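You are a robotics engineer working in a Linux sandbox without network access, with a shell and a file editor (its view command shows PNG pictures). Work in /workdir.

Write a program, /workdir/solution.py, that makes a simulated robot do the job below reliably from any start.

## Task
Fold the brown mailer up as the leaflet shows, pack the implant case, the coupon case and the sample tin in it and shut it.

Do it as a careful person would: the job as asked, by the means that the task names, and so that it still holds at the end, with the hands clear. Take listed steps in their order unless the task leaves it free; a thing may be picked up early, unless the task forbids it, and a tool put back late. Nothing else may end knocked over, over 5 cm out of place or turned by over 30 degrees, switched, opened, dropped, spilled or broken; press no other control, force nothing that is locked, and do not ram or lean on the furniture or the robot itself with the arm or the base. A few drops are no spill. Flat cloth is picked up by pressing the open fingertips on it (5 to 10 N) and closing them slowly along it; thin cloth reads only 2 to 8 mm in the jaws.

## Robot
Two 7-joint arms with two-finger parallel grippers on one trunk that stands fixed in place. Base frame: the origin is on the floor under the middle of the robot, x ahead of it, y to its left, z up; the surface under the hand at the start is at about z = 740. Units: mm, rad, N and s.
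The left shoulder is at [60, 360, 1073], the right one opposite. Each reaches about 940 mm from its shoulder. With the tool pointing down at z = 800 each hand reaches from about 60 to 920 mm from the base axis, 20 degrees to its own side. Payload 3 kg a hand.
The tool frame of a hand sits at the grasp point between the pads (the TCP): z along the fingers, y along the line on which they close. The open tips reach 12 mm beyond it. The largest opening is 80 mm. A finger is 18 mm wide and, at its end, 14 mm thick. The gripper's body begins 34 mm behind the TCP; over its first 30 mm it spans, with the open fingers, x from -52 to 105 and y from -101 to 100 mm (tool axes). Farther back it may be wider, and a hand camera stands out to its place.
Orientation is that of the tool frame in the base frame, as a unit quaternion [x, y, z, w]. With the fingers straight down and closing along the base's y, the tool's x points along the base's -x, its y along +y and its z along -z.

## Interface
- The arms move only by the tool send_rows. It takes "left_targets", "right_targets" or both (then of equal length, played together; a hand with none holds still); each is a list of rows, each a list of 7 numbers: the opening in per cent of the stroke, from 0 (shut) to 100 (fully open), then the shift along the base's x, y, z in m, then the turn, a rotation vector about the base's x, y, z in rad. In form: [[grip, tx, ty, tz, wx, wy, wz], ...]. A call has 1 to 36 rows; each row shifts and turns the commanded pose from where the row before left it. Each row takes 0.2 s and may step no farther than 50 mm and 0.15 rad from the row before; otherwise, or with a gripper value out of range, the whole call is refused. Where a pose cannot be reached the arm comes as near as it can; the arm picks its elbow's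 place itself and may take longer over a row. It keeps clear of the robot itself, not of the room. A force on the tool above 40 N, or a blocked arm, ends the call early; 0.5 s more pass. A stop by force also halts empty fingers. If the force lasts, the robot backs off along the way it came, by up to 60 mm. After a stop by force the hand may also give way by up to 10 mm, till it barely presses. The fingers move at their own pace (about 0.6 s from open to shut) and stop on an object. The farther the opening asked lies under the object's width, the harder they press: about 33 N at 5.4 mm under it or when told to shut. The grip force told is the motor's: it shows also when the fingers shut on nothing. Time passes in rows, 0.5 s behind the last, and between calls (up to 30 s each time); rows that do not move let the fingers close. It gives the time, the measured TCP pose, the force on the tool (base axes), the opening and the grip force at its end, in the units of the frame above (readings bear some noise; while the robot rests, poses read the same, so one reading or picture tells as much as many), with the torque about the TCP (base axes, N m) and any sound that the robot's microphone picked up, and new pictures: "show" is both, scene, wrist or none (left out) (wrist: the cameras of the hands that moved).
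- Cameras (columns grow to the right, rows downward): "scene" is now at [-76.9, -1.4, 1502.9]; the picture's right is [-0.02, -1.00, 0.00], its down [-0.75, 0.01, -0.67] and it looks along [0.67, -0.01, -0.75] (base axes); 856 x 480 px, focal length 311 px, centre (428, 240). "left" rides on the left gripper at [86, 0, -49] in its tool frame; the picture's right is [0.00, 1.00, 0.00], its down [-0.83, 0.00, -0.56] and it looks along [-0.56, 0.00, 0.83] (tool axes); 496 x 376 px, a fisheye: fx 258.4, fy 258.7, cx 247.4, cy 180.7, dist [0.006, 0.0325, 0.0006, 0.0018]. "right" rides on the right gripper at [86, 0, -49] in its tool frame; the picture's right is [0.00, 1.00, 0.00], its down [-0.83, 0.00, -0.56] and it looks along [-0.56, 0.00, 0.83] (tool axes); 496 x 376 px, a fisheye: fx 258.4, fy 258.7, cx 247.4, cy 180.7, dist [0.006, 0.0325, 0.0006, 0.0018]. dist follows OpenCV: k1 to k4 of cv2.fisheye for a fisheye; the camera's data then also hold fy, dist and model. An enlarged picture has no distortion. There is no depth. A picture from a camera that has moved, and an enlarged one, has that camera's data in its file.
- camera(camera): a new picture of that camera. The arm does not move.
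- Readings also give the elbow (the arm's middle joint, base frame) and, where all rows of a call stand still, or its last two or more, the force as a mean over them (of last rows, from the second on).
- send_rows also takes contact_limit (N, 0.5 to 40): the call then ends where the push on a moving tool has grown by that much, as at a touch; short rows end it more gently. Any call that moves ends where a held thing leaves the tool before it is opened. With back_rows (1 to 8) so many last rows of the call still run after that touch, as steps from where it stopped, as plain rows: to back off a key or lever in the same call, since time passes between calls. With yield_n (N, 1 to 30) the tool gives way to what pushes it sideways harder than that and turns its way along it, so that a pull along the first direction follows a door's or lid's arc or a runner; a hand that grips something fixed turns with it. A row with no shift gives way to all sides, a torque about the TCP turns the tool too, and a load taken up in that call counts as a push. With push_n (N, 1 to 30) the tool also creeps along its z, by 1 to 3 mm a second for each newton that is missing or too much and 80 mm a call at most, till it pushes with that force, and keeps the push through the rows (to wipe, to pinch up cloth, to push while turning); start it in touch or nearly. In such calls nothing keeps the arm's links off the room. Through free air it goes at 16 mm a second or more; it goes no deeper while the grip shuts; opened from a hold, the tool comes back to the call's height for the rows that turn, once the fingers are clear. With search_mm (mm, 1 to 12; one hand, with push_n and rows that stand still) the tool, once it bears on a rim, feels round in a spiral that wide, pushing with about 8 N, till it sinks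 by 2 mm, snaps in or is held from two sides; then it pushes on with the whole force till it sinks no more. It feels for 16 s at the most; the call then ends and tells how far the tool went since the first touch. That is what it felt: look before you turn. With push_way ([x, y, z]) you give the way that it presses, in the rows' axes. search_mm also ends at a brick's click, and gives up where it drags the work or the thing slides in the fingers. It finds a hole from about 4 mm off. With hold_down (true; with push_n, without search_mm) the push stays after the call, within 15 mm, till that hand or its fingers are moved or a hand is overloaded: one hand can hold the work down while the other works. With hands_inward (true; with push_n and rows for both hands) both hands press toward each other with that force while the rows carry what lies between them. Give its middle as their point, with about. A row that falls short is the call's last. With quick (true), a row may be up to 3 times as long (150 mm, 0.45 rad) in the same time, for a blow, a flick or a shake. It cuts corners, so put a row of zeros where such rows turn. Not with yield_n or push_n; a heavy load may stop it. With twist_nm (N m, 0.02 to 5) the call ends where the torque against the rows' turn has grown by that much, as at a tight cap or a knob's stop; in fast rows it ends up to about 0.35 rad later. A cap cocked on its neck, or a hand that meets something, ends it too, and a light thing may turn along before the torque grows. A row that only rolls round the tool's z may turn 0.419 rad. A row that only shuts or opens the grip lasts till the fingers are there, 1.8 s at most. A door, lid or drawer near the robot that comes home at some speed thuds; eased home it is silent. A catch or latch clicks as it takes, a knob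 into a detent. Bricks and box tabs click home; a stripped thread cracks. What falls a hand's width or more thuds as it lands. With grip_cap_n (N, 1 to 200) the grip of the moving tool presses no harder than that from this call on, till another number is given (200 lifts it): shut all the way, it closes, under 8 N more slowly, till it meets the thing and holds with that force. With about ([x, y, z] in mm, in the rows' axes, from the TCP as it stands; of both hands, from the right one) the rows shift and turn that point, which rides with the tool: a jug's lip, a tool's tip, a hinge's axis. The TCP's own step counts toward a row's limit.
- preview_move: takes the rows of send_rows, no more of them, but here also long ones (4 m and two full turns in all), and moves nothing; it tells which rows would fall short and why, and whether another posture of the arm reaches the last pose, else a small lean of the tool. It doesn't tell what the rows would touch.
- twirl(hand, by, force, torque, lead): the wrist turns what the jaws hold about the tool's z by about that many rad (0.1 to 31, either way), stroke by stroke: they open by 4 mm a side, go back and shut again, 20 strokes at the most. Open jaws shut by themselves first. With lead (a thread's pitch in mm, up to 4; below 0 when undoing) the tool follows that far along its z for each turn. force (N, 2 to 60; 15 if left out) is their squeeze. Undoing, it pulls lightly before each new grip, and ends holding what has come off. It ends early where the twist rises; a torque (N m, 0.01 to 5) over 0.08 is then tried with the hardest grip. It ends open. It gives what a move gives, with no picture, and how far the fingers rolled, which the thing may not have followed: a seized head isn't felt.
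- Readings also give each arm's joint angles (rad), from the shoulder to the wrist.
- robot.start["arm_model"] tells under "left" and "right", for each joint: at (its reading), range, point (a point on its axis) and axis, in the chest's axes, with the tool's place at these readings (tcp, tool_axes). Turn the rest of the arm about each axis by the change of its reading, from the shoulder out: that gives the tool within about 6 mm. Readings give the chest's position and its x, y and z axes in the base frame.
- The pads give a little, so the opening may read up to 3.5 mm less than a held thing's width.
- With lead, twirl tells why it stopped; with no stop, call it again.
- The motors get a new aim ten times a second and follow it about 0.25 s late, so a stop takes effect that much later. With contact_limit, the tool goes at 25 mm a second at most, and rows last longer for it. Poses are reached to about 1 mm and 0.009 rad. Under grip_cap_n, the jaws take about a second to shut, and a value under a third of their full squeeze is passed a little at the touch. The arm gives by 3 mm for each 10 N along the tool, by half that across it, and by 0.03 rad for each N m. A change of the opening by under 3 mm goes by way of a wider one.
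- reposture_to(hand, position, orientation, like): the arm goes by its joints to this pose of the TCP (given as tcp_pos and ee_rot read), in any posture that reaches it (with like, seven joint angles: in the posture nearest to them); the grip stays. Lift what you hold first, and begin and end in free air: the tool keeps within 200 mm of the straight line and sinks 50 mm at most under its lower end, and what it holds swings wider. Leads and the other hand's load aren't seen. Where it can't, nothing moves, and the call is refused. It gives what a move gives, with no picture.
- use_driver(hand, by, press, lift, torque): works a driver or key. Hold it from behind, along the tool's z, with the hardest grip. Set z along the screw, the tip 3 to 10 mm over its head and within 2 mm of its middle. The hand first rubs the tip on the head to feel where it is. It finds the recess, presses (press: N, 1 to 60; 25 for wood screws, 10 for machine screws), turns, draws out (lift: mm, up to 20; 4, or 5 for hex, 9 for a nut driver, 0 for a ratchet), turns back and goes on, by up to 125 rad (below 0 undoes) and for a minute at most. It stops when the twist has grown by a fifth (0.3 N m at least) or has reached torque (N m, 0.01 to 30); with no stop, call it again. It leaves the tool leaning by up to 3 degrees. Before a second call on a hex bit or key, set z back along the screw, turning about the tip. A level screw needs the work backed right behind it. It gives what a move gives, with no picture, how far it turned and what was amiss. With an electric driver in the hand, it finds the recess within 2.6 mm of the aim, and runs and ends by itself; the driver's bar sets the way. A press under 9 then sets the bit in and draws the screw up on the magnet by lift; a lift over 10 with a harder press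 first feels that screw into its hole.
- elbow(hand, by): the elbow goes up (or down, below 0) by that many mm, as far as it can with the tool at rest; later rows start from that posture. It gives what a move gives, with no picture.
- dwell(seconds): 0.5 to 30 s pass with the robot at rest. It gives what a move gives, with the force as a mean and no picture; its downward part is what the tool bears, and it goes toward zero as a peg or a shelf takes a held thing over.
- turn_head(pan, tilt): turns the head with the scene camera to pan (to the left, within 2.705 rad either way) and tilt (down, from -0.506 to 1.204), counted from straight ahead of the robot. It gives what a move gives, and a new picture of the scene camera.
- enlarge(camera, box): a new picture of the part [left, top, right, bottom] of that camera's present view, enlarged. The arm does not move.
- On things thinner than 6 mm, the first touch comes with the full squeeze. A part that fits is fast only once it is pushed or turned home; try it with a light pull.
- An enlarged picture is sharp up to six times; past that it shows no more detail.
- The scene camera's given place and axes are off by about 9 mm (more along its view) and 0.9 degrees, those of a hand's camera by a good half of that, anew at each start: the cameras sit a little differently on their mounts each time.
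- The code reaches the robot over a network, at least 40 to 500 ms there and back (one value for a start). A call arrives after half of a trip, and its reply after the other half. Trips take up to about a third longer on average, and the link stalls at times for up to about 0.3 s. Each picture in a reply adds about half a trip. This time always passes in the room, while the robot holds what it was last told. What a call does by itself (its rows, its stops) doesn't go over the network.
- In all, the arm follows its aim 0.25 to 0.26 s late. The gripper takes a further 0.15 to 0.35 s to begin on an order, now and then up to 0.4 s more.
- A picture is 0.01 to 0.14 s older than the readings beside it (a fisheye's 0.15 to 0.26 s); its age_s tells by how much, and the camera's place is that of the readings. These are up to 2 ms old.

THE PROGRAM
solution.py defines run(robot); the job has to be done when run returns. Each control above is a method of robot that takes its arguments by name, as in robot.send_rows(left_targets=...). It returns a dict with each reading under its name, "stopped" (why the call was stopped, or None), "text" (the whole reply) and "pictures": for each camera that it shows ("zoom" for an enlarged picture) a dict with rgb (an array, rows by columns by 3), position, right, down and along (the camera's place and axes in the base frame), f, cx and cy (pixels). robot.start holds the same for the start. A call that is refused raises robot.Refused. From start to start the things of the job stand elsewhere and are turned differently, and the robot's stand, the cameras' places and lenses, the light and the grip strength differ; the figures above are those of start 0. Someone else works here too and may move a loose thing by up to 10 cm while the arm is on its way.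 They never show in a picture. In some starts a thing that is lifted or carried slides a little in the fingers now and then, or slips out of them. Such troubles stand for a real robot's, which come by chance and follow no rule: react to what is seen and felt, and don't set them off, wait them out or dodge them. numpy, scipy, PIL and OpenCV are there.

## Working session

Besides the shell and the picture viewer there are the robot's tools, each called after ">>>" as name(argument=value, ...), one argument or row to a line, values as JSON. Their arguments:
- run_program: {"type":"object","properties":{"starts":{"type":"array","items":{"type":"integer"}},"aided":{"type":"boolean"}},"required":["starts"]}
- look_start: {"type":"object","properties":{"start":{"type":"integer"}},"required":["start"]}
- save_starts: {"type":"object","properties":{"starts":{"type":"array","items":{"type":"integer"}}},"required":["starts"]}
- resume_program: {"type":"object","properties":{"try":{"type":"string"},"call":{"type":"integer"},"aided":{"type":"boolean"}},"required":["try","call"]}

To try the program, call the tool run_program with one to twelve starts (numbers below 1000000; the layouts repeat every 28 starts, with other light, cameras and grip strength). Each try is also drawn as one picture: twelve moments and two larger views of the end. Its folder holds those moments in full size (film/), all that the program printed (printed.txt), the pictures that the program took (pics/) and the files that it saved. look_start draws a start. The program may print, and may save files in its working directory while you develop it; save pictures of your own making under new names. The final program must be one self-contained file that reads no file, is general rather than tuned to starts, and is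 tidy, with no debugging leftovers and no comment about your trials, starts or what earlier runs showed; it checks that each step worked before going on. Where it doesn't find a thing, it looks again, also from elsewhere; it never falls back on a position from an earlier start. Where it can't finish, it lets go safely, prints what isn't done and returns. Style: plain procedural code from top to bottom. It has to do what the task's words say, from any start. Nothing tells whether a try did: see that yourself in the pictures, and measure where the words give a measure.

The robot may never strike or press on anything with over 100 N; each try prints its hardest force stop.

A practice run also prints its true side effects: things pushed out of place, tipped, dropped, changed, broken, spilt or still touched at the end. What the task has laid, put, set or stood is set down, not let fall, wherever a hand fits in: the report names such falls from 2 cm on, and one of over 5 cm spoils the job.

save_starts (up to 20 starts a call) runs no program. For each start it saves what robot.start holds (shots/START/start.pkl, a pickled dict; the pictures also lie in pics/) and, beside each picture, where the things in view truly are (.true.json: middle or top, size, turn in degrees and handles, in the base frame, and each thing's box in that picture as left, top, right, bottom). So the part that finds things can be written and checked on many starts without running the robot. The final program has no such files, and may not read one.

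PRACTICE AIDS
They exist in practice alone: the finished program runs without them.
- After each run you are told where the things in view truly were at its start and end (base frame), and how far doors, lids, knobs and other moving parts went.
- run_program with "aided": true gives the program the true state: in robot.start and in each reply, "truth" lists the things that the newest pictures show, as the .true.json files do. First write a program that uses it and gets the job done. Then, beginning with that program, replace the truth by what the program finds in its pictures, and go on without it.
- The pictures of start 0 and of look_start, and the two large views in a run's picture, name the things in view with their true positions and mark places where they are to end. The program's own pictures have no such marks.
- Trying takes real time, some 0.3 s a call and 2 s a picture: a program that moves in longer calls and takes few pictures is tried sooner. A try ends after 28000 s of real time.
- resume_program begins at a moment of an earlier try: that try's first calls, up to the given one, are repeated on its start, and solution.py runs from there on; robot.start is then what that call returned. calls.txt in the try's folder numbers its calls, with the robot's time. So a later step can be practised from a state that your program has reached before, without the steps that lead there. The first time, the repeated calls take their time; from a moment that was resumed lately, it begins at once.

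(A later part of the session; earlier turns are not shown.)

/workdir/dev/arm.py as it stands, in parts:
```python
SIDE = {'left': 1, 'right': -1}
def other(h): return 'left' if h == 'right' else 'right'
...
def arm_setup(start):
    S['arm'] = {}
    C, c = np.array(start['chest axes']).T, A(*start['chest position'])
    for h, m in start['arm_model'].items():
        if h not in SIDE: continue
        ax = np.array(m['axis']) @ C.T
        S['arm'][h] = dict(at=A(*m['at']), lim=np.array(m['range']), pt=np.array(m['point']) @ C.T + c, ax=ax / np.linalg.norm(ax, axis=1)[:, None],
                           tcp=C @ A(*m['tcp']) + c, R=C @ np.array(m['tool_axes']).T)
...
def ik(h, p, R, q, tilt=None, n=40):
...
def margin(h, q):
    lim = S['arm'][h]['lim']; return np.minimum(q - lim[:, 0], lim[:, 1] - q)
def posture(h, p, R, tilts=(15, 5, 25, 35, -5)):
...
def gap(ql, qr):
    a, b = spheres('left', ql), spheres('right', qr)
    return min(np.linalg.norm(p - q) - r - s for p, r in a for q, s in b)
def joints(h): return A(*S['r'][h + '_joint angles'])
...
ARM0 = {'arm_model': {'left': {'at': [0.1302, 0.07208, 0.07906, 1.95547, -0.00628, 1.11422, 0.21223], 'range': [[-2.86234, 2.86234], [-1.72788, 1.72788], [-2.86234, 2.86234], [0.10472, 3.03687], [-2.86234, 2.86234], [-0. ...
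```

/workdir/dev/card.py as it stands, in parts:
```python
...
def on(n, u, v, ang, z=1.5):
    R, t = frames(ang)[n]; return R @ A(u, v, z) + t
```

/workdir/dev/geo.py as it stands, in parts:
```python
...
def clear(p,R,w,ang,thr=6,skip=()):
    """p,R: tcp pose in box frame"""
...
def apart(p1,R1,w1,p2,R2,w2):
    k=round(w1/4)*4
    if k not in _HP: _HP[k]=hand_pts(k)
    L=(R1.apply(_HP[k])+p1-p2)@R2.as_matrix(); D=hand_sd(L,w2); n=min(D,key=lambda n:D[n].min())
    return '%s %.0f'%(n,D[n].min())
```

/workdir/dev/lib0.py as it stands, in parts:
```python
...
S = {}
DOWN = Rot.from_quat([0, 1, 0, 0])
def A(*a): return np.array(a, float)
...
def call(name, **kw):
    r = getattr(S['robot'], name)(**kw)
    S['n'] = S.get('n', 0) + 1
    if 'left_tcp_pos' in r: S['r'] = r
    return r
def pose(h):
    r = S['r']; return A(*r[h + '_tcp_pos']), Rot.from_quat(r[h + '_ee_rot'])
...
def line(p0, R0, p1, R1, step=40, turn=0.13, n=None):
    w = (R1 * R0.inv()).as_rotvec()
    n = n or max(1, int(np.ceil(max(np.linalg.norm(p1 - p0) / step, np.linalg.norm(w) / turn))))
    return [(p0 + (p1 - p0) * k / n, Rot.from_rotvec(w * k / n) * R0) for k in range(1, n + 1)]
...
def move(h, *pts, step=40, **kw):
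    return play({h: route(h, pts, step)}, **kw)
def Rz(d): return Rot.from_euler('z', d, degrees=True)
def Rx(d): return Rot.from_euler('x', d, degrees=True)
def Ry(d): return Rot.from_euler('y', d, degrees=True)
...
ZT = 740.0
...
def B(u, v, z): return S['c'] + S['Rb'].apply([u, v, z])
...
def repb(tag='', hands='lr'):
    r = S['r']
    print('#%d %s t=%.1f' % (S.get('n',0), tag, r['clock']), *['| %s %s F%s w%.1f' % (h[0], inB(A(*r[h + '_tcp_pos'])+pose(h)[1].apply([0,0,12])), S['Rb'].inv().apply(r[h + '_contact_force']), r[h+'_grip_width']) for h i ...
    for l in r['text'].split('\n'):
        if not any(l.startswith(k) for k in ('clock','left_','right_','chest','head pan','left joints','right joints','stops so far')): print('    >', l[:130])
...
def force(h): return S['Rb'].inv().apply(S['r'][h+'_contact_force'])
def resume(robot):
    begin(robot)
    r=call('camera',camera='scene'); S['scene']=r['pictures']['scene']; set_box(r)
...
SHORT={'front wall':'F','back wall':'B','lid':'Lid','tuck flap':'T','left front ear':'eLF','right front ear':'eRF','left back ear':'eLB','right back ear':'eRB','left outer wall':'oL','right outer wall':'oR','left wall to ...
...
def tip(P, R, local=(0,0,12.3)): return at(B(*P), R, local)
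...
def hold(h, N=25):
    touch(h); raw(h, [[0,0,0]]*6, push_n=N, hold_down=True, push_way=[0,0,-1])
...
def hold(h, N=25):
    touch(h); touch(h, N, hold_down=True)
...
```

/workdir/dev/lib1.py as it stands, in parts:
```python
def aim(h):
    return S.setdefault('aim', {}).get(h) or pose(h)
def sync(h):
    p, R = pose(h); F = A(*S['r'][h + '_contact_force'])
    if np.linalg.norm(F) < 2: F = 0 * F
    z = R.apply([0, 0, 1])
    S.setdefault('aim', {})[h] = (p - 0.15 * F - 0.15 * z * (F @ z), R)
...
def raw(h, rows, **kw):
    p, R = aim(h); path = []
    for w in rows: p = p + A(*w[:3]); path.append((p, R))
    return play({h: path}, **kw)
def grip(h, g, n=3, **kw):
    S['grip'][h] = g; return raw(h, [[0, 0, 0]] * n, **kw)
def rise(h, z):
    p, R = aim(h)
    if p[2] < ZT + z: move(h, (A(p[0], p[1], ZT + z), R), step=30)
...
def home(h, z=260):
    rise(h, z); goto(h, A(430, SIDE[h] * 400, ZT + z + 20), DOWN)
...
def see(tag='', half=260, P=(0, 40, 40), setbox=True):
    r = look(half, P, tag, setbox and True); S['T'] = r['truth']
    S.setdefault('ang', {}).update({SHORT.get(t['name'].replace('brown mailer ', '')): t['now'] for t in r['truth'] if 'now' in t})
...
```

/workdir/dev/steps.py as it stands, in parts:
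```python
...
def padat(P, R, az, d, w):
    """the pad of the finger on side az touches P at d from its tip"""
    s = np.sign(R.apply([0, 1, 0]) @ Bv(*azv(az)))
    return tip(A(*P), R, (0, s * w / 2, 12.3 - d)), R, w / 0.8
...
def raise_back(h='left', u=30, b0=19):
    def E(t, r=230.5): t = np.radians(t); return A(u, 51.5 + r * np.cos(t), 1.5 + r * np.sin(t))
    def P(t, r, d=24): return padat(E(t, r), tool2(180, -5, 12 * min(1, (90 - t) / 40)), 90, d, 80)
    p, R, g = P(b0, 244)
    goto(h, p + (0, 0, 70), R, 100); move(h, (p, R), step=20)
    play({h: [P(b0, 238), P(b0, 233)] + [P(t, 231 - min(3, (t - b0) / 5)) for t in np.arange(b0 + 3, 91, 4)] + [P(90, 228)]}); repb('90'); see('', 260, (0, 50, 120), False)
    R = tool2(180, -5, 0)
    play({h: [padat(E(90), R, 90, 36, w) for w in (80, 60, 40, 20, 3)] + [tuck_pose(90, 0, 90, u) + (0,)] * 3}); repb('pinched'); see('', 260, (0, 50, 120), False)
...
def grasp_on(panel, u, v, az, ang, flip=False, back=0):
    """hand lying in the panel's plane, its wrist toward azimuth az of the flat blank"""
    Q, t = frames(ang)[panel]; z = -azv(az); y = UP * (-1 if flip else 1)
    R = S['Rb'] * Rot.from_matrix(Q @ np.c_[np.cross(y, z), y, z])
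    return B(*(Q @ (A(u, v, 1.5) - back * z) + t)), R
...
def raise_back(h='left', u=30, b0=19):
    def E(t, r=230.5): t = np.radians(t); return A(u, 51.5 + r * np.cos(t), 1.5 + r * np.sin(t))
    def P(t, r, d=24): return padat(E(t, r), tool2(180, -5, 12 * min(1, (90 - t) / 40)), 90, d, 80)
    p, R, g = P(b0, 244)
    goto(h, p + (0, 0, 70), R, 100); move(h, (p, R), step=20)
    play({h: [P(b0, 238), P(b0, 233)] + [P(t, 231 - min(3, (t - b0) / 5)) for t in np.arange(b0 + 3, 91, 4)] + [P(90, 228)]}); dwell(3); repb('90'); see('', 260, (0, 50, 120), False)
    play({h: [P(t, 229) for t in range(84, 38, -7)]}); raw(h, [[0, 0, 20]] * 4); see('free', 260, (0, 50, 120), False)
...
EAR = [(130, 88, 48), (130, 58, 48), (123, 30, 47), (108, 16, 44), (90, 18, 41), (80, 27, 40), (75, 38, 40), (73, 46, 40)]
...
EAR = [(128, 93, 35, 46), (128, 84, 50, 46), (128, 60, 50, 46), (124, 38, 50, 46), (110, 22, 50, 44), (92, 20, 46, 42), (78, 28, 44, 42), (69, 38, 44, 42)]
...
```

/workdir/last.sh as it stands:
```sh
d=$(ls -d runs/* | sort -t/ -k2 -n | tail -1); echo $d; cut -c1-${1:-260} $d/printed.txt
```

```bash
cd /workdir
cat > /tmp/t.py <<'E'
exec(open('dev/geo.py').read())
def tool2(cam, lu=0, lv=0): return S['Rb'] * Rx(-lv) * Ry(lu) * Rz(cam - 180) * DOWN
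def ear_pose(s, t, u, v, va, z):
    psi = np.arcsin((v - va) / 94); c = A(s * (u - 47 * np.cos(psi)), t * (v + va) / 2, z)
    R = tool2(-90 + s * t * np.degrees(psi)); return tip(c, R), R
for nm,p,ang in (('P0',(160,94,39,38),dict(B=58,Lid=-58)),('P0 B85',(160,94,39,38),dict(B=85,Lid=-58)),('P0 B74',(160,94,39,38),dict(B=74,Lid=-58)),('P1',(160,94,63,38),dict(B=58,Lid=-58)),('P2',(134,94,63,38),dict(B=58,Lid=-58)),
   ('P3',(132,78,48,38),dict(B=74,Lid=-58)),('P4',(128,60,48,38),dict(B=78,Lid=-58,eLB=20))):
    print(nm, clear(*ear_pose(-1,1,*p),80,ang,thr=9))
# hands apart
def K(u,z,w,v,lv): R=tool2(-90,0,lv); return tip((-(u+w/2),v,z),R),R,w
Rr=tool2(-90,0,10); pr=B(90,30,50)
for u,z,w in ((52,74,46),(58,48,38),(70,35,25),(85,30,10)):
    print(u,z,apart(*K(u,z,w,-15,-10),pr,Rr,3), clear(*K(u,z,w,-15,-10),dict(B=91,F=86,Lid=-58,eLB=90,eLF=90,eRB=90,eRF=79),thr=8))
print(clear(pr,Rr,3,dict(B=91,F=86,Lid=-58,eLB=90,eLF=90,eRB=90,eRF=79),thr=12))
Rr=tool2(-90,0,38); print(clear(B(*on('eRB',111.5,100,dict(B=63,eRB=90))),Rr,3,dict(B=63,F=86,Lid=-58,eRB=90,eRF=79),thr=12))
Rr=tool2(-90,0,10); print(on('eRB',111.5,100,dict(B=63,eRB=90)),clear(B(*on('eRB',111.5,100,dict(B=63,eRB=90))),Rr,3,dict(B=63,F=86,Lid=-58,eRB=90,eRF=79),thr=12))
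arm_setup(ARM0); np.set_printoptions(precision=2)
for x in (410,480):
  S['c']=A(x,0,740); S['Rb']=Rz(-90)
  for nm,P,R in (('hold',(155,0,15),tool2(0,18)),('hold2',(185,0,15),tool2(0,0)),('ear',(90,30,50),tool2(-90,0,10)),('close',(80,-15,60),tool2(-90,0,-10)),('earF',(90,-70,50),tool2(-90-30)),('earB',(90,70,50),tool2(-90+30))):
    print(x,nm,posture('right',B(*P),R))
E
python3 /tmp/t.py
```

```text
P0 
P0 B85 tip-B 3, finger-B 5, finger-Lid 5, body-Lid 7, bb-Lid -2, tip-eLB 6, finger-eLB 8, finger-wL 6, body-wL -9, bb-wL -7
P0 B74 body-wL 3, bb-wL 8
P1 tip-B 0
P2 tip-B 0, tip-eLB 1, finger-eLB 8, tip-wL 5, finger-wL 5
P3 tip-B 2, finger-B 7, tip-eLB -1, finger-eLB 2, finger-wL 0, body-wL 5, bb-wL 9
P4 tip-B 1, finger-B 4, finger-Lid 6, bb-Lid 7, tip-eLB -1, finger-eLB -2, finger-wL 7, body-wL 7, bb-wL 6
52 74 body 15 
58 48 body 15 tip-eLF 4, finger-eLF 7
70 35 body 14 tip-eLF 3, finger-eLF 3, body-eLF 7
85 30 body 15 tip-eLF 4, finger-eLF 4, body-eLF 2
tip-B 9, finger-B 4, body-B 9, finger-Lid 4, body-Lid 2, bb-Lid -9, tip-eRB -0, finger-eRB 1, body-eRB 11, finger-wR 6, body-wR 2, bb-wR -9
tip-B 10, finger-B 5, body-B 8, finger-Lid 5, body-Lid 2, bb-Lid -9, tip-eRB 0, finger-eRB 1, body-eRB 11, finger-wR 6, body-wR 2, bb-wR -9
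[90.  54.4 54.5] tip-B 8, tip-eRB -0, finger-eRB 2
410 hold [-0.    0.47  0.58  2.58  1.22  0.02 -2.29]
410 hold2 [-0.32  0.48  0.56  2.59 -1.1   0.28 -0.3 ]
410 ear [-0.07  0.47  0.6   2.38 -0.34  0.54  0.81]
410 close [-0.16  0.4   0.71  2.54 -1.23  0.36  1.67]
410 earF [ 0.33  0.26  0.34  2.72 -0.44  0.2   1.61]
410 earB [-0.07  0.5   0.56  2.34 -0.64  0.44  0.5 ]
480 hold [-0.09  0.53  0.51  2.49  0.56  0.08 -1.78]
480 hold2 [-0.26  0.54  0.51  2.43 -0.86  0.34 -0.55]
480 ear [-0.    0.56  0.5   2.17 -0.31  0.65  0.71]
480 close [-0.1   0.47  0.6   2.4  -1.08  0.37  1.45]
480 earF [ 0.33  0.33  0.26  2.56 -0.32  0.27  1.42]
480 earB [-0.01  0.59  0.48  2.14 -0.54  0.52  0.35]
```

```bash
cd /workdir; cat > dev/steps2.py <<'E'
def play0(paths, **kw): return _play(paths, **kw)
_play = play
def play(paths, **kw):
    import re
    for k in range(6):
        fine = {}
        for h in paths:
            fine[h], last = [], aim(h)
            for w in paths[h]: fine[h] += [x + tuple(w[2:3]) for x in line(last[0], last[1], w[0], w[1], 45, 0.14)]; last = w
        n = max(map(len, fine.values())); done = 0
        for i in range(0, n, 36):
            r = _play({h: (p[i:i + 36] or p[-1:]) for h, p in fine.items()}, **kw)
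            if r['stopped']: break
        if not r['stopped'] or 'left the tool' not in r['text']: return r
        done = i + int(re.search(r'stopped in row (\d+)', r['text']).group(1)) - 1 if 'stopped in row' in r['text'] else n
        paths = {h: (p[done:] or p[-1:]) for h, p in fine.items()}
    return r
def posture(h, p, R, tilts=(20, 10, 30, 40, 0)):
    best = None
    for k, tilt in enumerate(tilts):
        for q7 in (-2.4, -0.8, 0.8):
            q = ik(h, p, R, A(0.2, 0.3, 0.2, 2.0, 0, 1.0, q7), np.radians(tilt))
            if q is None: continue
            cost = 0.05 * k + np.sum(np.maximum(0, 0.6 - margin(h, q)) ** 2) * 4 + 0.05 * (q[0] ** 2 + q[2] ** 2) + 0.1 * q[4] ** 2 + 2 * max(0, 0.3 - q[5])
            if best is None or cost < best[0]: best = cost, q
    return None if best is None else best[1]
_goto2 = goto
def goto(h, p, R, grip=None):
    r = _goto2(h, p, R, grip)
    if np.linalg.norm(pose(h)[0] - p) > 8: repb('GOTO FAILED'); raise SystemExit
    return r
def jq(h): return np.round(joints(h), 1).tolist()
def front_wall(h='left', u=60, top=156):
    R = tool2(180, -8, -22)
    def E(t, r=69): t = np.radians(t); return A(u, -51.5 - r * np.cos(t), 1.5 + r * np.sin(t))
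    goto(h, *padat(E(0) + (0, -14, 110), R, -90, 22, 80)[:2], 100)
    move(h, padat(E(0) + (0, -14, 30), R, -90, 22, 80), step=25); move(h, padat(E(0) + (0, -12, 0), R, -90, 22, 80), padat(E(0) + (0, -2, 0), R, -90, 22, 80), step=8)
    play({h: [padat(E(t, 71 - min(3, t / 12)), R, -90, 22, 80) for t in range(3, 43, 3)]}); repb('42')
    def T(t, r=54):
        n = A(0, -np.sin(np.radians(t)), -np.cos(np.radians(t)))
        return padat(E(t, r) + 1.5 * n, R, -90, 0, 80)
    play({h: [padat(E(t), R, -90, 20, 80) for t in range(48, 111, 6)] + [T(t) for t in range(114, 139, 6)]}); repb('138')
    for t in range(144, 170, 3):
        play({h: [T(t)] * 2}); repb('t%d' % t, 'l'); see('', 220, (0, -20, 30), False)
        if np.linalg.norm(force(h)) > 17: break
    play({h: [T(t) for t in range(top - 10, 80, -10)]}); raw(h, [[0, 0, 25]] * 4); see('free', 220, (0, -20, 30), True)
def lid_back(h='left', b0=46):
    def G(b, l, back=0): return grasp_on('Lid', -85, 205, 140, {'B': b, 'Lid': l}, True, back)
    goto(h, *G(b0, 0, 110), 100); move(h, G(b0, 0), step=20); grip(h, 0, 5); repb('pinched'); print(jq(h))
    W = [(b0, 0), (b0 + 7, -25), (75, -50), (110, -80), (135, -100), (144, -106), (87, -61)]
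    for a, b in zip(W, W[1:]):
        n = int(np.abs(A(*a) - b).max() / 3.5) + 2
        play({h: [G(*(A(*a) + (A(*b) - A(*a)) * k / n)) for k in range(1, n + 1)]}); repb(str(b)); see('', 260, (0, 80, 80), False)
    grip(h, 60, 4); move(h, G(87, -61, 110), step=20); see('free', 260, (0, 80, 80), True)
def let_go(h, z=150):
    p, R = aim(h); move(h, (p + (0, 0, 15), R), step=5); rise(h, z)
def carry(h, to, f=80):
    s = -SIDE[h]; R = tool2(0 if s > 0 else 180)
    def W(a): return B(s * 35, -51.5 - 56 * np.cos(np.radians(a)), 57), R
    goto(h, W(f)[0] + (0, 0, 80), R, 100); move(h, W(f), step=20); move(h, W(90) + (30,), step=3); grip(h, 0, 4); repb('pinch')
    let_go(other(h)); home(other(h))
    c0 = S['c']; S['c'] = A(*to, ZT); S['Rb'] = Rz(-90); R = tool2(0 if s > 0 else 180)
    move(h, W(90), step=8); grip(h, 60, 4); rise(h, 150); see('carried', 260, (0, 40, 40), False)
def side_holder(h, u=155, N=25, lean=18, g=75):
    s = -SIDE[h]; R = tool2(0 if s > 0 else 180, s * lean)
    goto(h, tip((s * u, 0, 120), R), R, g); move(h, (tip((s * u, 0, 9), R), R), step=25); hold(h, N); repb('holder'); print(jq(h))
EARS = [(131, 78, 48, 38), (128, 60, 48, 38), (124, 38, 48, 38), (110, 22, 48, 38), (92, 20, 46, 38), (78, 28, 44, 38), (69, 38, 44, 38)]
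def ear(h, t, first=False):
    s = -SIDE[h]; W = lambda p, dz=0: ear_pose(s, t, *p[:3], p[3] + dz)
    start = [(160, 94, 39, 46), (160, 94, 63, 38), (134, 94, 63, 38)] if t > 0 else [(131, 104, 39, 38)]
    if first: goto(h, *W(start[0], 110), 100)
    move(h, W(start[0], 80), W(start[0]), step=20)
    for p in start[1:] + EARS:
        r = move(h, W(p), step=6); repb(str(p), h[0]); see('', 200, (0, 0, 40), False)
        if r['stopped']: raise SystemExit
    move(h, W((80, 24, 38, 40)), W((104, 16, 34, 44)), W((124, 20, 30, 50)), step=10); move(h, W((124, 20, 30, 126)), step=20); see('free', 200, (0, 0, 40), True); print(jq(h))
E
cat > mk.sh <<'E'
#!/bin/sh
cat dev/lib0.py dev/arm.py dev/card.py dev/lib1.py dev/steps.py dev/steps2.py dev/$1.py > solution.py
E
cat > dev/e37.py <<'E'
def run(robot):
    resume(robot); S['grip']={'left':100,'right':100}
    print(S['r']['left_tcp_pos'],S['r']['right_tcp_pos'])
    let_go('right'); side_holder('right'); see('', 260, (0, 40, 40), True)
    front_wall(); raise_back(); lid_back(); carry('left',(490,0))
E
./mk.sh e37; cat dev/e2[3-5].py | head -40
```

```text
def chain_lift(h, az, hinge, L, N, side=0):
    o = A(np.cos(np.radians(az)), np.sin(np.radians(az)), 0); way = Bv(*-o).tolist(); up = A(0, 0, 1)
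    raw(h, [[0, 0, 0.6]])
    for i in range(5):
        raw(h, [[0, 0, 0]] * 5, push_n=N, push_way=way); repb('load', h[0])
        if force(h) @ o > 0.7 * N: break
    p, R = aim(h); E0 = inB(p + R.apply([9, 0, 10.3])); print(E0)
    def W(t, lam, d=2, over=0):
        t = np.radians(t); R = tool(az + 180, lam, az)
        return tip(E0 + o * ((L - over) * np.cos(t) - L) + up * (L - over) * np.sin(t), R, (9, 0, 12.3 - d)), R
    k = 57.3 / L
    play({h: [W(z * k, l) for z, l in ((3, 3), (7, 7), (12, 11), (18, 12), (25, 12), (32, 12), (40, 12))]}, push_n=N, push_way=way); repb('lift'); see('', 260, (0, 120, 40), False)
    p, R = aim(h); print(inB(p)-inB(W(40*k,12)[0]))
    E0 = E0 + o * (o @ (inB(p) - inB(W(40 * k, 12)[0])))
    play({h: [W(t, 12, 2, w) for t, w in ((12, 1.5), (14, 2.5), (17, 3), (20, 3), (23, 3), (26, 3))]}); repb('up'); see('', 260, (0, 120, 40), False)
    play({h: [W(t, max(0, 12 - (t - 30) * 0.4), min(18, t - 26), 3) for t in range(30, 61, 3)]}); repb('up'); see('', 260, (0, 120, 40), False)
    raw(h, [Bv(0,10,-3)]*14); see('free', 260, (0, 120, 40), False)
def run(robot):
    resume(robot); S['grip']={'left':0,'right':100}
    chain_lift('left',90,51.5,230.5,5)
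def swing(h, side):
    o = azv(90); L = 230.5
    def W(P, lam, d, w=80):
        R, s = pad(90, 180, lam, w); return tip(P + A(side, 0, 0), R, (0, s * w / 2, 12.3 - d)), R
    rise(h, 130); goto(h, *W(A(0, 290, 120), 10, 0), 100); move(h, W(A(0, 290, 5), 10, 0), step=20); see('down', 260, (0, 120, 40), False)
    lean_on(h, o, 2.5)
    p, R = aim(h); s = pad(90, 180, 10, 80)[1]; E = inB(p + R.apply([0, s * 40, 12.3 - 20])); print('edge', E)
    H = A(0, 51.5, 1.5); r = np.hypot(*(E - H)[1:]); t0 = np.degrees(np.arctan2(*(E - H)[:0:-1]))
    def P(t):
        q = r - min(4, (t - t0) * 0.25); return H + q * A(0, np.cos(np.radians(t)), np.sin(np.radians(t)))
    play({h: [W(P(t), 10, 20) for t in np.arange(t0 + 2, 30, 2.5)]}); repb('30'); see('', 260, (0, 120, 60), False)
    play({h: [W(P(t), 10 * (90 - t) / 60, 20 + (t - 30) / 6) for t in np.arange(30, 91, 5)]}); repb('90'); see('', 260, (0, 80, 100), False)
    play({h: [W(P(90), 0, 30, w) + (max(0, w - 3) / 0.8,) for w in (70, 60, 50, 40, 30, 20, 10, 3, 3, 3, 3)]}); repb('pinch'); see('', 260, (0, 80, 100), False)
def run(robot):
    begin(robot); set_box(robot.start); S['T']=robot.start['truth']
    cage(A(345+90,70,ZT))
    home('left',140); see('after')
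    holder('right',(170,0),tool(0,35,0),30,100)
    pry('left',90,51.5,230.5,-20)
    swing('left',20)
```

>>> resume_program(
  try="040_start13",
  call=37,
  aided=true,
)

```text
start 13: the program crashed; ended at 70 s after 10 calls; force stops 1, the hardest at 40 N; side effects: lab box right side is still touched; picture: runs/060_start13/film.png
truly, at the start (base frame, mm): brown mailer middle [507.0, 42.0, 741.0], turned -115.0 degrees; implant case middle [521.0, 401.0, 749.0], turned -108.0 degrees; brown mailer inside top [511.0, 40.0, 743.0], turned -115.0 degrees; coupon case middle [466.0, -266.0, 748.0], turned -75.0 degrees; sample tin middle [633.0, -331.0, 749.0], turned -96.0 degrees; brown mailer left wall top middle [577.0, 193.0, 741.0], turned to -0.0 degrees (shut 90.0, open 0.0); brown mailer left inner wall middle [592.0, 226.0, 741.0], turned to -0.0 degrees (shut 90.0, open 0.0); brown mailer left outer wall middle [561.0, 158.0, 741.0], turned to -0.0 degrees (shut 90.0, open 0.0); brown mailer left back ear middle [631.0, 109.0, 741.0], turned to 0.0 degrees (shut 90.0, open 0.0); brown mailer left front ear middle [478.0, 180.0, 741.0], turned to -0.0 degrees (shut 90.0, open 0.0); brown mailer left lid wing middle [706.0, 68.0, 741.0], turned to 0.0 degrees (shut 90.0, open 0.0); brown mailer right lid wing middle [616.0, -127.0, 741.0], turned to 0.0 degrees (shut 90.0, open 0.0); brown mailer back wall middle [585.0, 6.0, 741.0], turned to -0.0 degrees (shut 90.0, open 0.0); brown mailer front wall middle [429.0, 78.0, 741.0], turned to 0.0 degrees (shut 90.0, open 0.0); brown mailer lid middle [662.0, -30.0, 741.0], turned to -0.0 degrees (shut 90.0, open 0.0); brown mailer right back ear middle [536.0, -96.0, 741.0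], turned to 0.0 degrees (shut 90.0, open 0.0)
truly, at the end (base frame, mm): brown mailer middle [423.0, 48.0, 742.0], turned -91.0 degrees; implant case middle [521.0, 401.0, 749.0], turned -108.0 degrees; brown mailer inside top [427.0, 48.0, 743.0], turned -91.0 degrees; coupon case middle [466.0, -266.0, 748.0], turned -75.0 degrees; sample tin middle [633.0, -331.0, 749.0], turned -96.0 degrees; brown mailer right wall top middle [420.0, -117.0, 741.0], turned to 1.3 degrees (shut 90.0, open 0.0); brown mailer right outer wall middle [421.0, -79.0, 741.0], turned to -0.1 degrees (shut 90.0, open 0.0); brown mailer right inner wall middle [419.0, -154.0, 742.0], turned to 0.0 degrees (shut 90.0, open 0.0); brown mailer right back ear middle [503.0, -66.0, 753.0], turned to 0.1 degrees (shut 90.0, open 0.0); brown mailer right front ear middle [336.0, -62.0, 742.0], turned to 0.0 degrees (shut 90.0, open 0.0); brown mailer tuck flap middle [662.0, 43.0, 810.0], turned to 1.2 degrees (shut 90.0, open 0.0); brown mailer right lid wing middle [584.0, -62.0, 782.0], turned to 0.0 degrees (shut 90.0, open 0.0); brown mailer lid middle [587.0, 45.0, 782.0], turned to 0.1 degrees (shut 90.0, open 0.0); brown mailer back wall middle [507.0, 47.0, 753.0], turned to 20.0 degrees (shut 90.0, open 0.0); brown mailer front wall middle [338.0, 50.0, 741.0], turned to -0.0 degrees (shut 90.0, open 0.0); brown mailer left lid wing middle [588.0, 152.0, 782.0], turned to 0.2 degrees (shut 90.0, open 0.0)
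truly, parts that move: brown mailer left wall top turns from 90 (shut) to 0 (open) degrees: -0 at the start, -0 to -0 on the way, 0 at the end; brown mailer left inner wall turns from 90 (shut) to 0 (open) degrees: -0 at the start, -0 to -0 on the way, 0 at the end; brown mailer left outer wall turns from 90 (shut) to 0 (open) degrees: -0 at the start, -0 to 0.1 on the way, 0 at the end; brown mailer left back ear turns from 90 (shut) to 0 (open) degrees: 0 at the start, 0 to 0.2 on the way, 0.2 at the end; brown mailer left front ear turns from 90 (shut) to 0 (open) degrees: -0 at the start, -0 to 1 on the way, 1 at the end; brown mailer left lid wing turns from 90 (shut) to 0 (open) degrees: 0 at the start, 0 to 0.2 on the way, 0.2 at the end; brown mailer right lid wing turns from 90 (shut) to 0 (open) degrees: 0 at the start, 0 to 0 on the way, 0 at the end; brown mailer back wall turns from 90 (shut) to 0 (open) degrees: -0 at the start, -2 to 56.6 on the way, 20 at the end
[643.6, 70.5, 948.6] [369.3, 77.3, 755.2]
#2 TROUBLE t=59.0 | l [-25.3 220.1 196.6] F[ 0.  -1.   0.9] w79.9 | r [-27.3 -55.3   3.6] F[0.1 0.7 0.7] w79.7
    > stopped in row 2 (right hand): the force on the tool passed its limit at 40 N (the readings are from after the stop); the commande
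#8 holder t=69.6 | l [-25.5 219.9 196.9] F[-0.3  0.1  0.1] w79.9 | r [154.1  -0.8   5.4] F[ 0.2 -3.4 23.7] w59.5
[0.5, 0.4, 0.2, 2.5, 1.4, 0.2, -2.2]
     #9 ang: tR=1 T=1 B=20 box [1. 0. 2.] yaw -91 tilt 0
Traceback (most recent call last):
  File "solution.py", line 610, in run
    front_wall(); raise_back(); lid_back(); carry('left',(490,0))
    ~~~~~~~~~~^^
  File "solution.py", line 565, in front_wall
    goto(h, *padat(E(0) + (0, -14, 110), R, -90, 22, 80)[:2], 100)
    ~~~~^^^^^^^^^^^^^^^^^^^^^^^^^^^^^^^^^^^^^^^^^^^^^^^^^^^^^^^^^^
  File "solution.py", line 558, in goto
    r = _goto2(h, p, R, grip)
  File "solution.py", line 277, in goto
    r = _goto(h, p, R, grip); S.setdefault('aim', {})[h] = (A(*p), R); return r
  File "solution.py", line 196, in goto
    r = call('reposture_to', hand=h, position=[float(x) for x in p], orientation=R.as_quat().tolist(), like=q.tolist())
  File "solution.py", line 13, in call
    r = getattr(S['robot'], name)(**kw)
Refused: it found no way there; nothing moved
```

```bash
cd /workdir; ./last.sh 170 | head -24
```

```text
runs/060_start13
[643.6, 70.5, 948.6] [369.3, 77.3, 755.2]
#2 TROUBLE t=59.0 | l [-25.3 220.1 196.6] F[ 0.  -1.   0.9] w79.9 | r [-27.3 -55.3   3.6] F[0.1 0.7 0.7] w79.7
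    > stopped in row 2 (right hand): the force on the tool passed its limit at 40 N (the readings are from after the stop); the commande
#8 holder t=69.6 | l [-25.5 219.9 196.9] F[-0.3  0.1  0.1] w79.9 | r [154.1  -0.8   5.4] F[ 0.2 -3.4 23.7] w59.5
[0.5, 0.4, 0.2, 2.5, 1.4, 0.2, -2.2]
     #9 ang: tR=1 T=1 B=20 box [1. 0. 2.] yaw -91 tilt 0
Traceback (most recent call last):
  File "solution.py", line 610, in run
    front_wall(); raise_back(); lid_back(); carry('left',(490,0))
    ~~~~~~~~~~^^
  File "solution.py", line 565, in front_wall
    goto(h, *padat(E(0) + (0, -14, 110), R, -90, 22, 80)[:2], 100)
    ~~~~^^^^^^^^^^^^^^^^^^^^^^^^^^^^^^^^^^^^^^^^^^^^^^^^^^^^^^^^^^
  File "solution.py", line 558, in goto
    r = _goto2(h, p, R, grip)
  File "solution.py", line 277, in goto
    r = _goto(h, p, R, grip); S.setdefault('aim', {})[h] = (A(*p), R); return r
  File "solution.py", line 196, in goto
    r = call('reposture_to', hand=h, position=[float(x) for x in p], orientation=R.as_quat().tolist(), like=q.tolist())
```

```bash
cd /workdir; cat >> dev/steps2.py <<'E'
def postures(h, p, R):
    found = []
    for tilt in (0, 10, 20, 30, 40, 50):
        for q7 in (-2.4, -0.8, 0.8):
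            q = ik(h, p, R, A(0.2, 0.3, 0.2, 2.0, 0, 1.0, q7), np.radians(tilt))
            if q is None or any(np.abs(q - k).max() < 0.1 for _, k in found): continue
            room = gap(q, joints('right')) if h == 'left' else gap(joints('left'), q)
            cost = ((tilt - 25) / 60) ** 2 + np.sum(np.maximum(0, 0.6 - margin(h, q)) ** 2) * 4 + 0.05 * (q[0] ** 2 + q[2] ** 2) + 0.05 * q[4] ** 2 + 2 * max(0, 0.3 - q[5]) + max(0, 40 - room) / 40
            found.append((cost, q))
    return [q for _, q in sorted(found, key=lambda f: f[0])]
def goto(h, p, R, grip=None):
    if 'arm' not in S: arm_setup(S['robot'].start if 'arm_model' in S['robot'].start else ARM0)
    if grip is not None and grip != S['grip'][h]:
        S['grip'][h] = grip; raw(h, [[0, 0, 0]])
    for like in [{'like': q.tolist()} for q in postures(h, p, R)[:4]] + [{}]:
        try: r = call('reposture_to', hand=h, position=[float(x) for x in p], orientation=R.as_quat().tolist(), **like)
        except S['robot'].Refused as e: print('   refused', h, np.round(like.get('like', 0), 1).tolist()); continue
        if np.linalg.norm(pose(h)[0] - p) < 8: S.setdefault('aim', {})[h] = (A(*p), R); return r
        repb('GOTO SHORT'); sync(h)
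    raise SystemExit
def let_go(h, z=150):
    raw(h, [[0, 0, 0]] * 4, push_n=1, push_way=[0, 0, -1]); repb('eased', h[0]); raw(h, [[0, 0, 1.5], [0, 0, 3], [0, 0, 8]]); rise(h, z)
E
./mk.sh e37
```

```text
(no output)
```

>>> resume_program(
  try="040_start13",
  call=37,
  aided=true,
)

```text
start 13: the program ran to its end; ended at 169 s after 71 calls; force stops 3, the hardest at 52 N; side effects: lab box flap is still touched; picture: runs/061_start13/film.png
truly, at the start (base frame, mm): brown mailer middle [507.0, 42.0, 741.0], turned -115.0 degrees; implant case middle [521.0, 401.0, 749.0], turned -108.0 degrees; brown mailer inside top [511.0, 40.0, 743.0], turned -115.0 degrees; coupon case middle [466.0, -266.0, 748.0], turned -75.0 degrees; sample tin middle [633.0, -331.0, 749.0], turned -96.0 degrees; brown mailer left wall top middle [577.0, 193.0, 741.0], turned to -0.0 degrees (shut 90.0, open 0.0); brown mailer left inner wall middle [592.0, 226.0, 741.0], turned to -0.0 degrees (shut 90.0, open 0.0); brown mailer left outer wall middle [561.0, 158.0, 741.0], turned to -0.0 degrees (shut 90.0, open 0.0); brown mailer left back ear middle [631.0, 109.0, 741.0], turned to 0.0 degrees (shut 90.0, open 0.0); brown mailer left front ear middle [478.0, 180.0, 741.0], turned to -0.0 degrees (shut 90.0, open 0.0); brown mailer left lid wing middle [706.0, 68.0, 741.0], turned to 0.0 degrees (shut 90.0, open 0.0); brown mailer right lid wing middle [616.0, -127.0, 741.0], turned to 0.0 degrees (shut 90.0, open 0.0); brown mailer back wall middle [585.0, 6.0, 741.0], turned to -0.0 degrees (shut 90.0, open 0.0); brown mailer front wall middle [429.0, 78.0, 741.0], turned to 0.0 degrees (shut 90.0, open 0.0); brown mailer lid middle [662.0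, -30.0, 741.0], turned to -0.0 degrees (shut 90.0, open 0.0); brown mailer right back ear middle [536.0, -96.0, 741.0], turned to 0.0 degrees (shut 90.0, open 0.0)
truly, at the end (base frame, mm): brown mailer middle [303.0, -199.0, 79.0], turned -101.0 degrees; implant case middle [521.0, 401.0, 749.0], turned -108.0 degrees; brown mailer inside top [300.0, -198.0, 81.0], turned -101.0 degrees; coupon case middle [466.0, -266.0, 748.0], turned -75.0 degrees; sample tin middle [633.0, -331.0, 749.0], turned -96.0 degrees
truly, parts that move: brown mailer left wall top turns from 90 (shut) to 0 (open) degrees: -0 at the start, -0.1 to 0.9 on the way, 0.9 at the end; brown mailer left inner wall turns from 90 (shut) to 0 (open) degrees: -0 at the start, -0 to -0 on the way, 0 at the end; brown mailer left outer wall turns from 90 (shut) to 0 (open) degrees: -0 at the start, -2.2 to 2.6 on the way, 2.6 at the end; brown mailer left back ear turns from 90 (shut) to 0 (open) degrees: 0 at the start, -4.2 to 0.2 on the way, 0.2 at the end; brown mailer left front ear turns from 90 (shut) to 0 (open) degrees: -0 at the start, -28.9 to 1 on the way, -2.5 at the end; brown mailer left lid wing turns from 90 (shut) to 0 (open) degrees: 0 at the start, -98.8 to 0.2 on the way, -53.8 at the end; brown mailer right lid wing turns from 90 (shut) to 0 (open) degrees: 0 at the start, -59.2 to 0 on the way, -19.4 at the end; brown mailer back wall turns from 90 (shut) to 0 (open) degrees: -0 at the start, -0 to 136.9 on the way, 68.3 at the end
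ched t=119.3 | l [-78.2 151.2 105. ] F[-0.2 -0.9  0.9] w2.8 | r [153.7   0.3   5. ] F[-1.2  2.3 23.9] w59.7
[-0.3, 0.8, 0.6, 1.8, 0.6, 1.2, -1.5]
#42 (53, -25) t=121.8 | l [-78.5 162.   92.6] F[-1.8  4.3  0.2] w2.8 | r [153.2  -0.3   5.1] F[ 0.7  0.9 24.2] w59.7
     #43 ang: tR=2 wL=-2 eRF=-11 Lid=-14 T=1 B=43 box [-0.9 -4.   5. ] yaw -90 tilt 2
#44 (75, -50) t=124.3 | l [-79.3 143.1 101.3] F[-4.6  5.9  2.9] w2.8 | r [153.3  -0.7   5.1] F[-0.   1.  25.7] w59.7
     #45 ang: tR=2 oR=2 wL=-2 eRF=-11 Lid=-36 T=1 B=62 box [-0.8 -6.   4. ] yaw -90 tilt 2
#46 (110, -80) t=127.5 | l [-79.9  96.7 107.5] F[-6.1  3.4  5.4] w2.8 | r [153.4  -0.8   5.1] F[-0.5  1.  25.6] w59.7
     #47 ang: tR=2 wL=-1 eRF=-11 Lid=-71 T=1 B=101 box [-0.8 -6.   1. ] yaw -90 tilt 0
#48 (135, -100) t=130.1 | l [-77.9  65.4  97.2] F[-4.8 -1.1  8.2] w2.9 | r [153.7  -0.7   5.1] F[ 0.7 -0.4 24.4] w59.7
     #49 ang: tR=2 wL=-1 eRF=-11 Lid=-95 T=1 B=128 box [-0.8 -5.   1. ] yaw -90 tilt 0
#50 (144, -106) t=131.7 | l [-77.7  56.2  92.9] F[-3.3 -1.1  9. ] w2.9 | r [153.7  -0.7   5.1] F[ 1.6  0.5 24. ] w59.7
     #51 ang: tR=2 wL=-1 eRB=-3 eRF=-11 eLB=-2 Lid=-102 T=1 B=137 box [-0.8 -5.   1. ] yaw -90 tilt 0
#52 (87, -61) t=136.1 | l [-77.9 124.4 104.2] F[-4.1  1.1  1. ] w2.8 | r [153.9  -0.6   5.1] F[ 2.2 -1.2 26.6] w59.7
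     #53 ang: tR=2 wL=-1 eRB=-1 eRF=-10 Lid=-56 T=1 eLB=-1 B=82 box [ 0.1 -4.   2. ] yaw -91 tilt 0
    free #56 ang: tR=2 eRF=-10 eRB=-1 F=86 T=1 B=63 eLB=-1 box [-0.9 -4.   2. ] yaw -91 tilt 0
#58 GOTO SHORT t=144.0 | l [-57.5 -24.9 129.1] F[-4.6 -0.7  0.4] w79.9 | r [158.6   0.2   6.4] F[ 1.7 -1.2  3.6] w59.6
    > stopped (left hand): the force on the tool passed its limit at 45 N (the readings are from after the stop); the commanded pose is 
#60 TROUBLE t=146.2 | l [-49.8 -57.7  96.8] F[-7.6  2.7  1.7] w79.9 | r [169.1   3.5   9.4] F[8.8 1.1 9.2] w59.8
    > stopped in row 3 (left hand): the force on the tool passed its limit at 52 N (the readings are from after the stop); the commanded
#61 TROUBLE t=150.4 | l [-37.2 -55.   58.1] F[-4.3 -1.9  7.5] w24.5 | r [168.4   1.5  11.6] F[ 3.  -0.5  5.9] w59.9
    > stopped in row 18 (left hand): the force on the tool passed its limit at 51 N (the readings are from after the stop); the commande
#62 pinch t=152.2 | l [-37.8 -54.   57.3] F[-3.6  0.   2.2] w0.0 | r [168.2   0.8  11. ] F[ 4.3 -0.6  7.5] w59.9
#63 eased t=153.6 | r [168.3   1.3  12.3] F[2.3 1.1 2.8] w59.8
    carried #71 ang:  box [ 199. -187. -661.] yaw -101 tilt 133
```

```bash
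cd /workdir; ./last.sh 170 | head -32
```

```text
runs/061_start13
[643.6, 70.5, 948.6] [369.3, 77.3, 755.2]
#2 eased t=59.5 | r [-27.  -54.5   4.3] F[ 0.4 -0.8  1. ] w79.7
#9 holder t=70.7 | l [-25.5 219.9 196.9] F[-0.5  0.4 -1.1] w79.9 | r [154.2   0.4   5.2] F[ 2.9 -2.5 25.6] w59.6
[-0.3, 0.6, 0.6, 2.5, -1.0, 0.0, -0.3]
     #10 ang: tR=1 T=1 B=20 box [-0.  1.  2.] yaw -91 tilt 0
#14 42 t=80.8 | l [ 62.9 -60.3  42.9] F[-2.4 -6.   1.3] w80.1 | r [154.    0.9   5. ] F[ 0.7  1.6 25.4] w59.6
#15 138 t=84.6 | l [59.7 24.1 54.9] F[ 0.3 -1.1  4.3] w79.5 | r [154.   1.   5.] F[ 0.5  2.2 24.9] w59.6
#16 t144 t=85.6 | l [59.7 26.6 52. ] F[ 1.5 -2.5  7.1] w79.6
     #17 ang: tR=2 eRF=-5 F=139 B=20 eLF=-5 box [-0.1  4.   1. ] yaw -92 tilt 0
#18 t147 t=86.8 | l [59.9 28.  50.4] F[-0.8 -5.6  7.3] w80.1
     #19 ang: tR=2 eRF=-9 F=141 B=20 eLF=-9 box [-0.1  4.   1. ] yaw -92 tilt 0
#20 t150 t=88.0 | l [60.  29.  48.7] F[-2.1 -4.4 10.9] w80.0
     #21 ang: tR=2 eRF=-14 F=144 B=20 eLF=-14 box [-0.1  4.   1. ] yaw -92 tilt 0
#22 t153 t=89.2 | l [60.1 30.2 47.2] F[-1.6 -5.1 13.5] w80.0
     #23 ang: tR=2 eRF=-19 F=146 B=20 eLF=-19 box [-0.1  4.   1. ] yaw -92 tilt 0
#24 t156 t=90.3 | l [60.  31.4 45.3] F[-0.4 -7.  14. ] w80.0
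     #25 ang: tR=2 eRF=-24 F=148 B=20 eLF=-24 box [-0.1  4.   1. ] yaw -92 tilt 0
#26 t159 t=91.5 | l [60.  31.9 44.1] F[-0.8 -4.1 18.7] w79.3
     #27 ang: tR=2 eRF=-29 F=150 B=20 eLF=-29 box [-0.1  4.   1. ] yaw -92 tilt 0
    free #30 ang: tR=2 eRF=-11 F=86 B=20 eLF=-11 box [-0.1  3.   2. ] yaw -92 tilt 0
#34 90 t=107.8 | l [ 33.   11.3 205.1] F[-0.3  0.6  0.1] w79.9 | r [153.8   0.6   5. ] F[-1.1  2.1 25.9] w59.7
     #35 ang: tR=2 T=3 eRF=-11 Lid=9 F=86 B=84 box [-1. -1.  2.] yaw -91 tilt 0
    free #38 ang: tR=2 eRF=-11 T=1 Lid=1 F=86 B=40 box [-1. -1.  2.] yaw -91 tilt 0
#41 pinched t=119.3 | l [-78.2 151.2 105. ] F[-0.2 -0.9  0.9] w2.8 | r [153.7   0.3   5. ] F[-1.2  2.3 23.9] w59.7
[-0.3, 0.8, 0.6, 1.8, 0.6, 1.2, -1.5]
#42 (53, -25) t=121.8 | l [-78.5 162.   92.6] F[-1.8  4.3  0.2] w2.8 | r [153.2  -0.3   5.1] F[ 0.7  0.9 24.2] w59.7
     #43 ang: tR=2 wL=-2 eRF=-11 Lid=-14 T=1 B=43 box [-0.9 -4.   5. ] yaw -90 tilt 2
#44 (75, -50) t=124.3 | l [-79.3 143.1 101.3] F[-4.6  5.9  2.9] w2.8 | r [153.3  -0.7   5.1] F[-0.   1.  25.7] w59.7
     #45 ang: tR=2 oR=2 wL=-2 eRF=-11 Lid=-36 T=1 B=62 box [-0.8 -6.   4. ] yaw -90 tilt 2
#46 (110, -80) t=127.5 | l [-79.9  96.7 107.5] F[-6.1  3.4  5.4] w2.8 | r [153.4  -0.8   5.1] F[-0.5  1.  25.6] w59.7
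     #47 ang: tR=2 wL=-1 eRF=-11 Lid=-71 T=1 B=101 box [-0.8 -6.   1. ] yaw -90 tilt 0
```

```bash
cd /workdir; ls runs/061_start13/film; python3 mont.py 61 2 0.8 'film/0[89]*' 'film/10*'  'film/07*'
```

```text
00_58s.png
01_64s.png
02_69s.png
03_81s.png
04_87s.png
05_99s.png
06_108s.png
07_122s.png
08_130s.png
09_146s.png
10_155s.png
11_169s.png
(1024, 640) 4
```

View /workdir/pics/m.png

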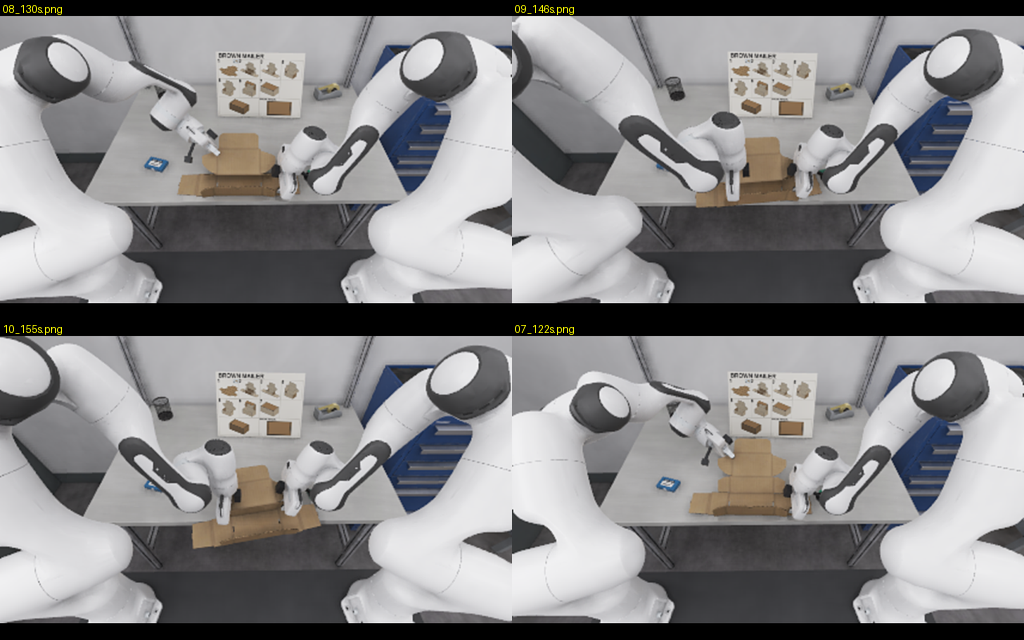

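```bash
cd /workdir
sed -n 91,95p runs/061_start13/calls.txt; cat >> dev/steps2.py <<'E'
SAFE = 240
def reach(h, p, R, g=None, z=SAFE):
    rise(h, z); q = A(p[0], p[1], max(p[2], ZT + z)); goto(h, q, R, g)
    if q[2] > p[2]: move(h, (p, R), step=35)
def home(h): reach(h, A(430, SIDE[h] * 400, ZT + SAFE + 20), DOWN)
_play2 = play
def play(paths, **kw):
    r = _play2(paths, **kw)
    if r['stopped'] and 'contact_limit' not in kw or 'out of reach' in r['text']: see('abort', 260, (0, 40, 40), False); raise SystemExit
    return r
def carry(h, to, f=86):
    s = -SIDE[h]; R = tool2(0 if s > 0 else 180)
    def W(a): return B(s * 35, -51.5 - 56 * np.cos(np.radians(a)), 57), R
    reach(h, *W(f), 100); move(h, W(90) + (30,), step=3); grip(h, 0, 4); repb('pinch')
    let_go(other(h)); home(other(h))
    S['c'] = A(*to, ZT); S['Rb'] = Rz(-90); R = tool2(0 if s > 0 else 180)
    move(h, W(90), step=8); grip(h, 60, 4); rise(h, 150); see('carried', 260, (0, 40, 40), False)
def side_holder(h, u=155, N=25, lean=18, g=75):
    s = -SIDE[h]; R = tool2(0 if s > 0 else 180, s * lean)
    reach(h, tip((s * u, 0, 30), R), R, g); move(h, (tip((s * u, 0, 8), R), R), step=10); hold(h, N); repb('holder'); print(jq(h))
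EARS = [(131, 80, 48, 36), (128, 60, 48, 38), (124, 38, 48, 38), (110, 22, 48, 38), (92, 20, 46, 38), (78, 28, 44, 38), (69, 38, 44, 38)]
def ear(h, t, first=False, show=True):
    s = -SIDE[h]; W = lambda p, dz=0: ear_pose(s, t, *p[:3], p[3] + dz)
    start = [(162, 101, 39, 50), (162, 101, 66, 34), (134, 101, 66, 34)] if t > 0 else [(131, 104, 39, 36)]
    if first: reach(h, *W(start[0], 80), 100)
    move(h, W(start[0], 80), W(start[0]), step=20)
    if show:
        for p in start[1:] + EARS: move(h, W(p), step=6); repb(str(p), h[0]); see('', 200, (0, 0, 40), False)
    else: move(h, *[W(p) for p in start[1:] + EARS], step=6); repb('over', h[0]); see('', 200, (0, 0, 40), False)
    move(h, W((80, 24, 38, 40)), W((104, 16, 34, 44)), W((124, 20, 30, 50)), step=10); move(h, W((124, 20, 30, 126)), step=20); see('free', 200, (0, 0, 40), True); print(jq(h))
E
cat > dev/e38.py <<'E'
def run(robot):
    resume(robot); S['grip']={'left':60,'right':75}
    carry('left',(490,0)); side_holder('right',180,20,5); see('', 260, (0, 40, 40), True)
    ear('left',-1,True,False); ear('left',1)
    side_holder('left',180,20,5); let_go('right'); see('', 260, (0, 40, 40), True)
    ear('right',-1,True,False); ear('right',1,False,False)
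E
./mk.sh e38
```

```text
91 138.0 s send_rows
92 139.8 s send_rows
93 140.0 s enlarge
94 141.2 s send_rows
95 144.0 s reposture_to
```

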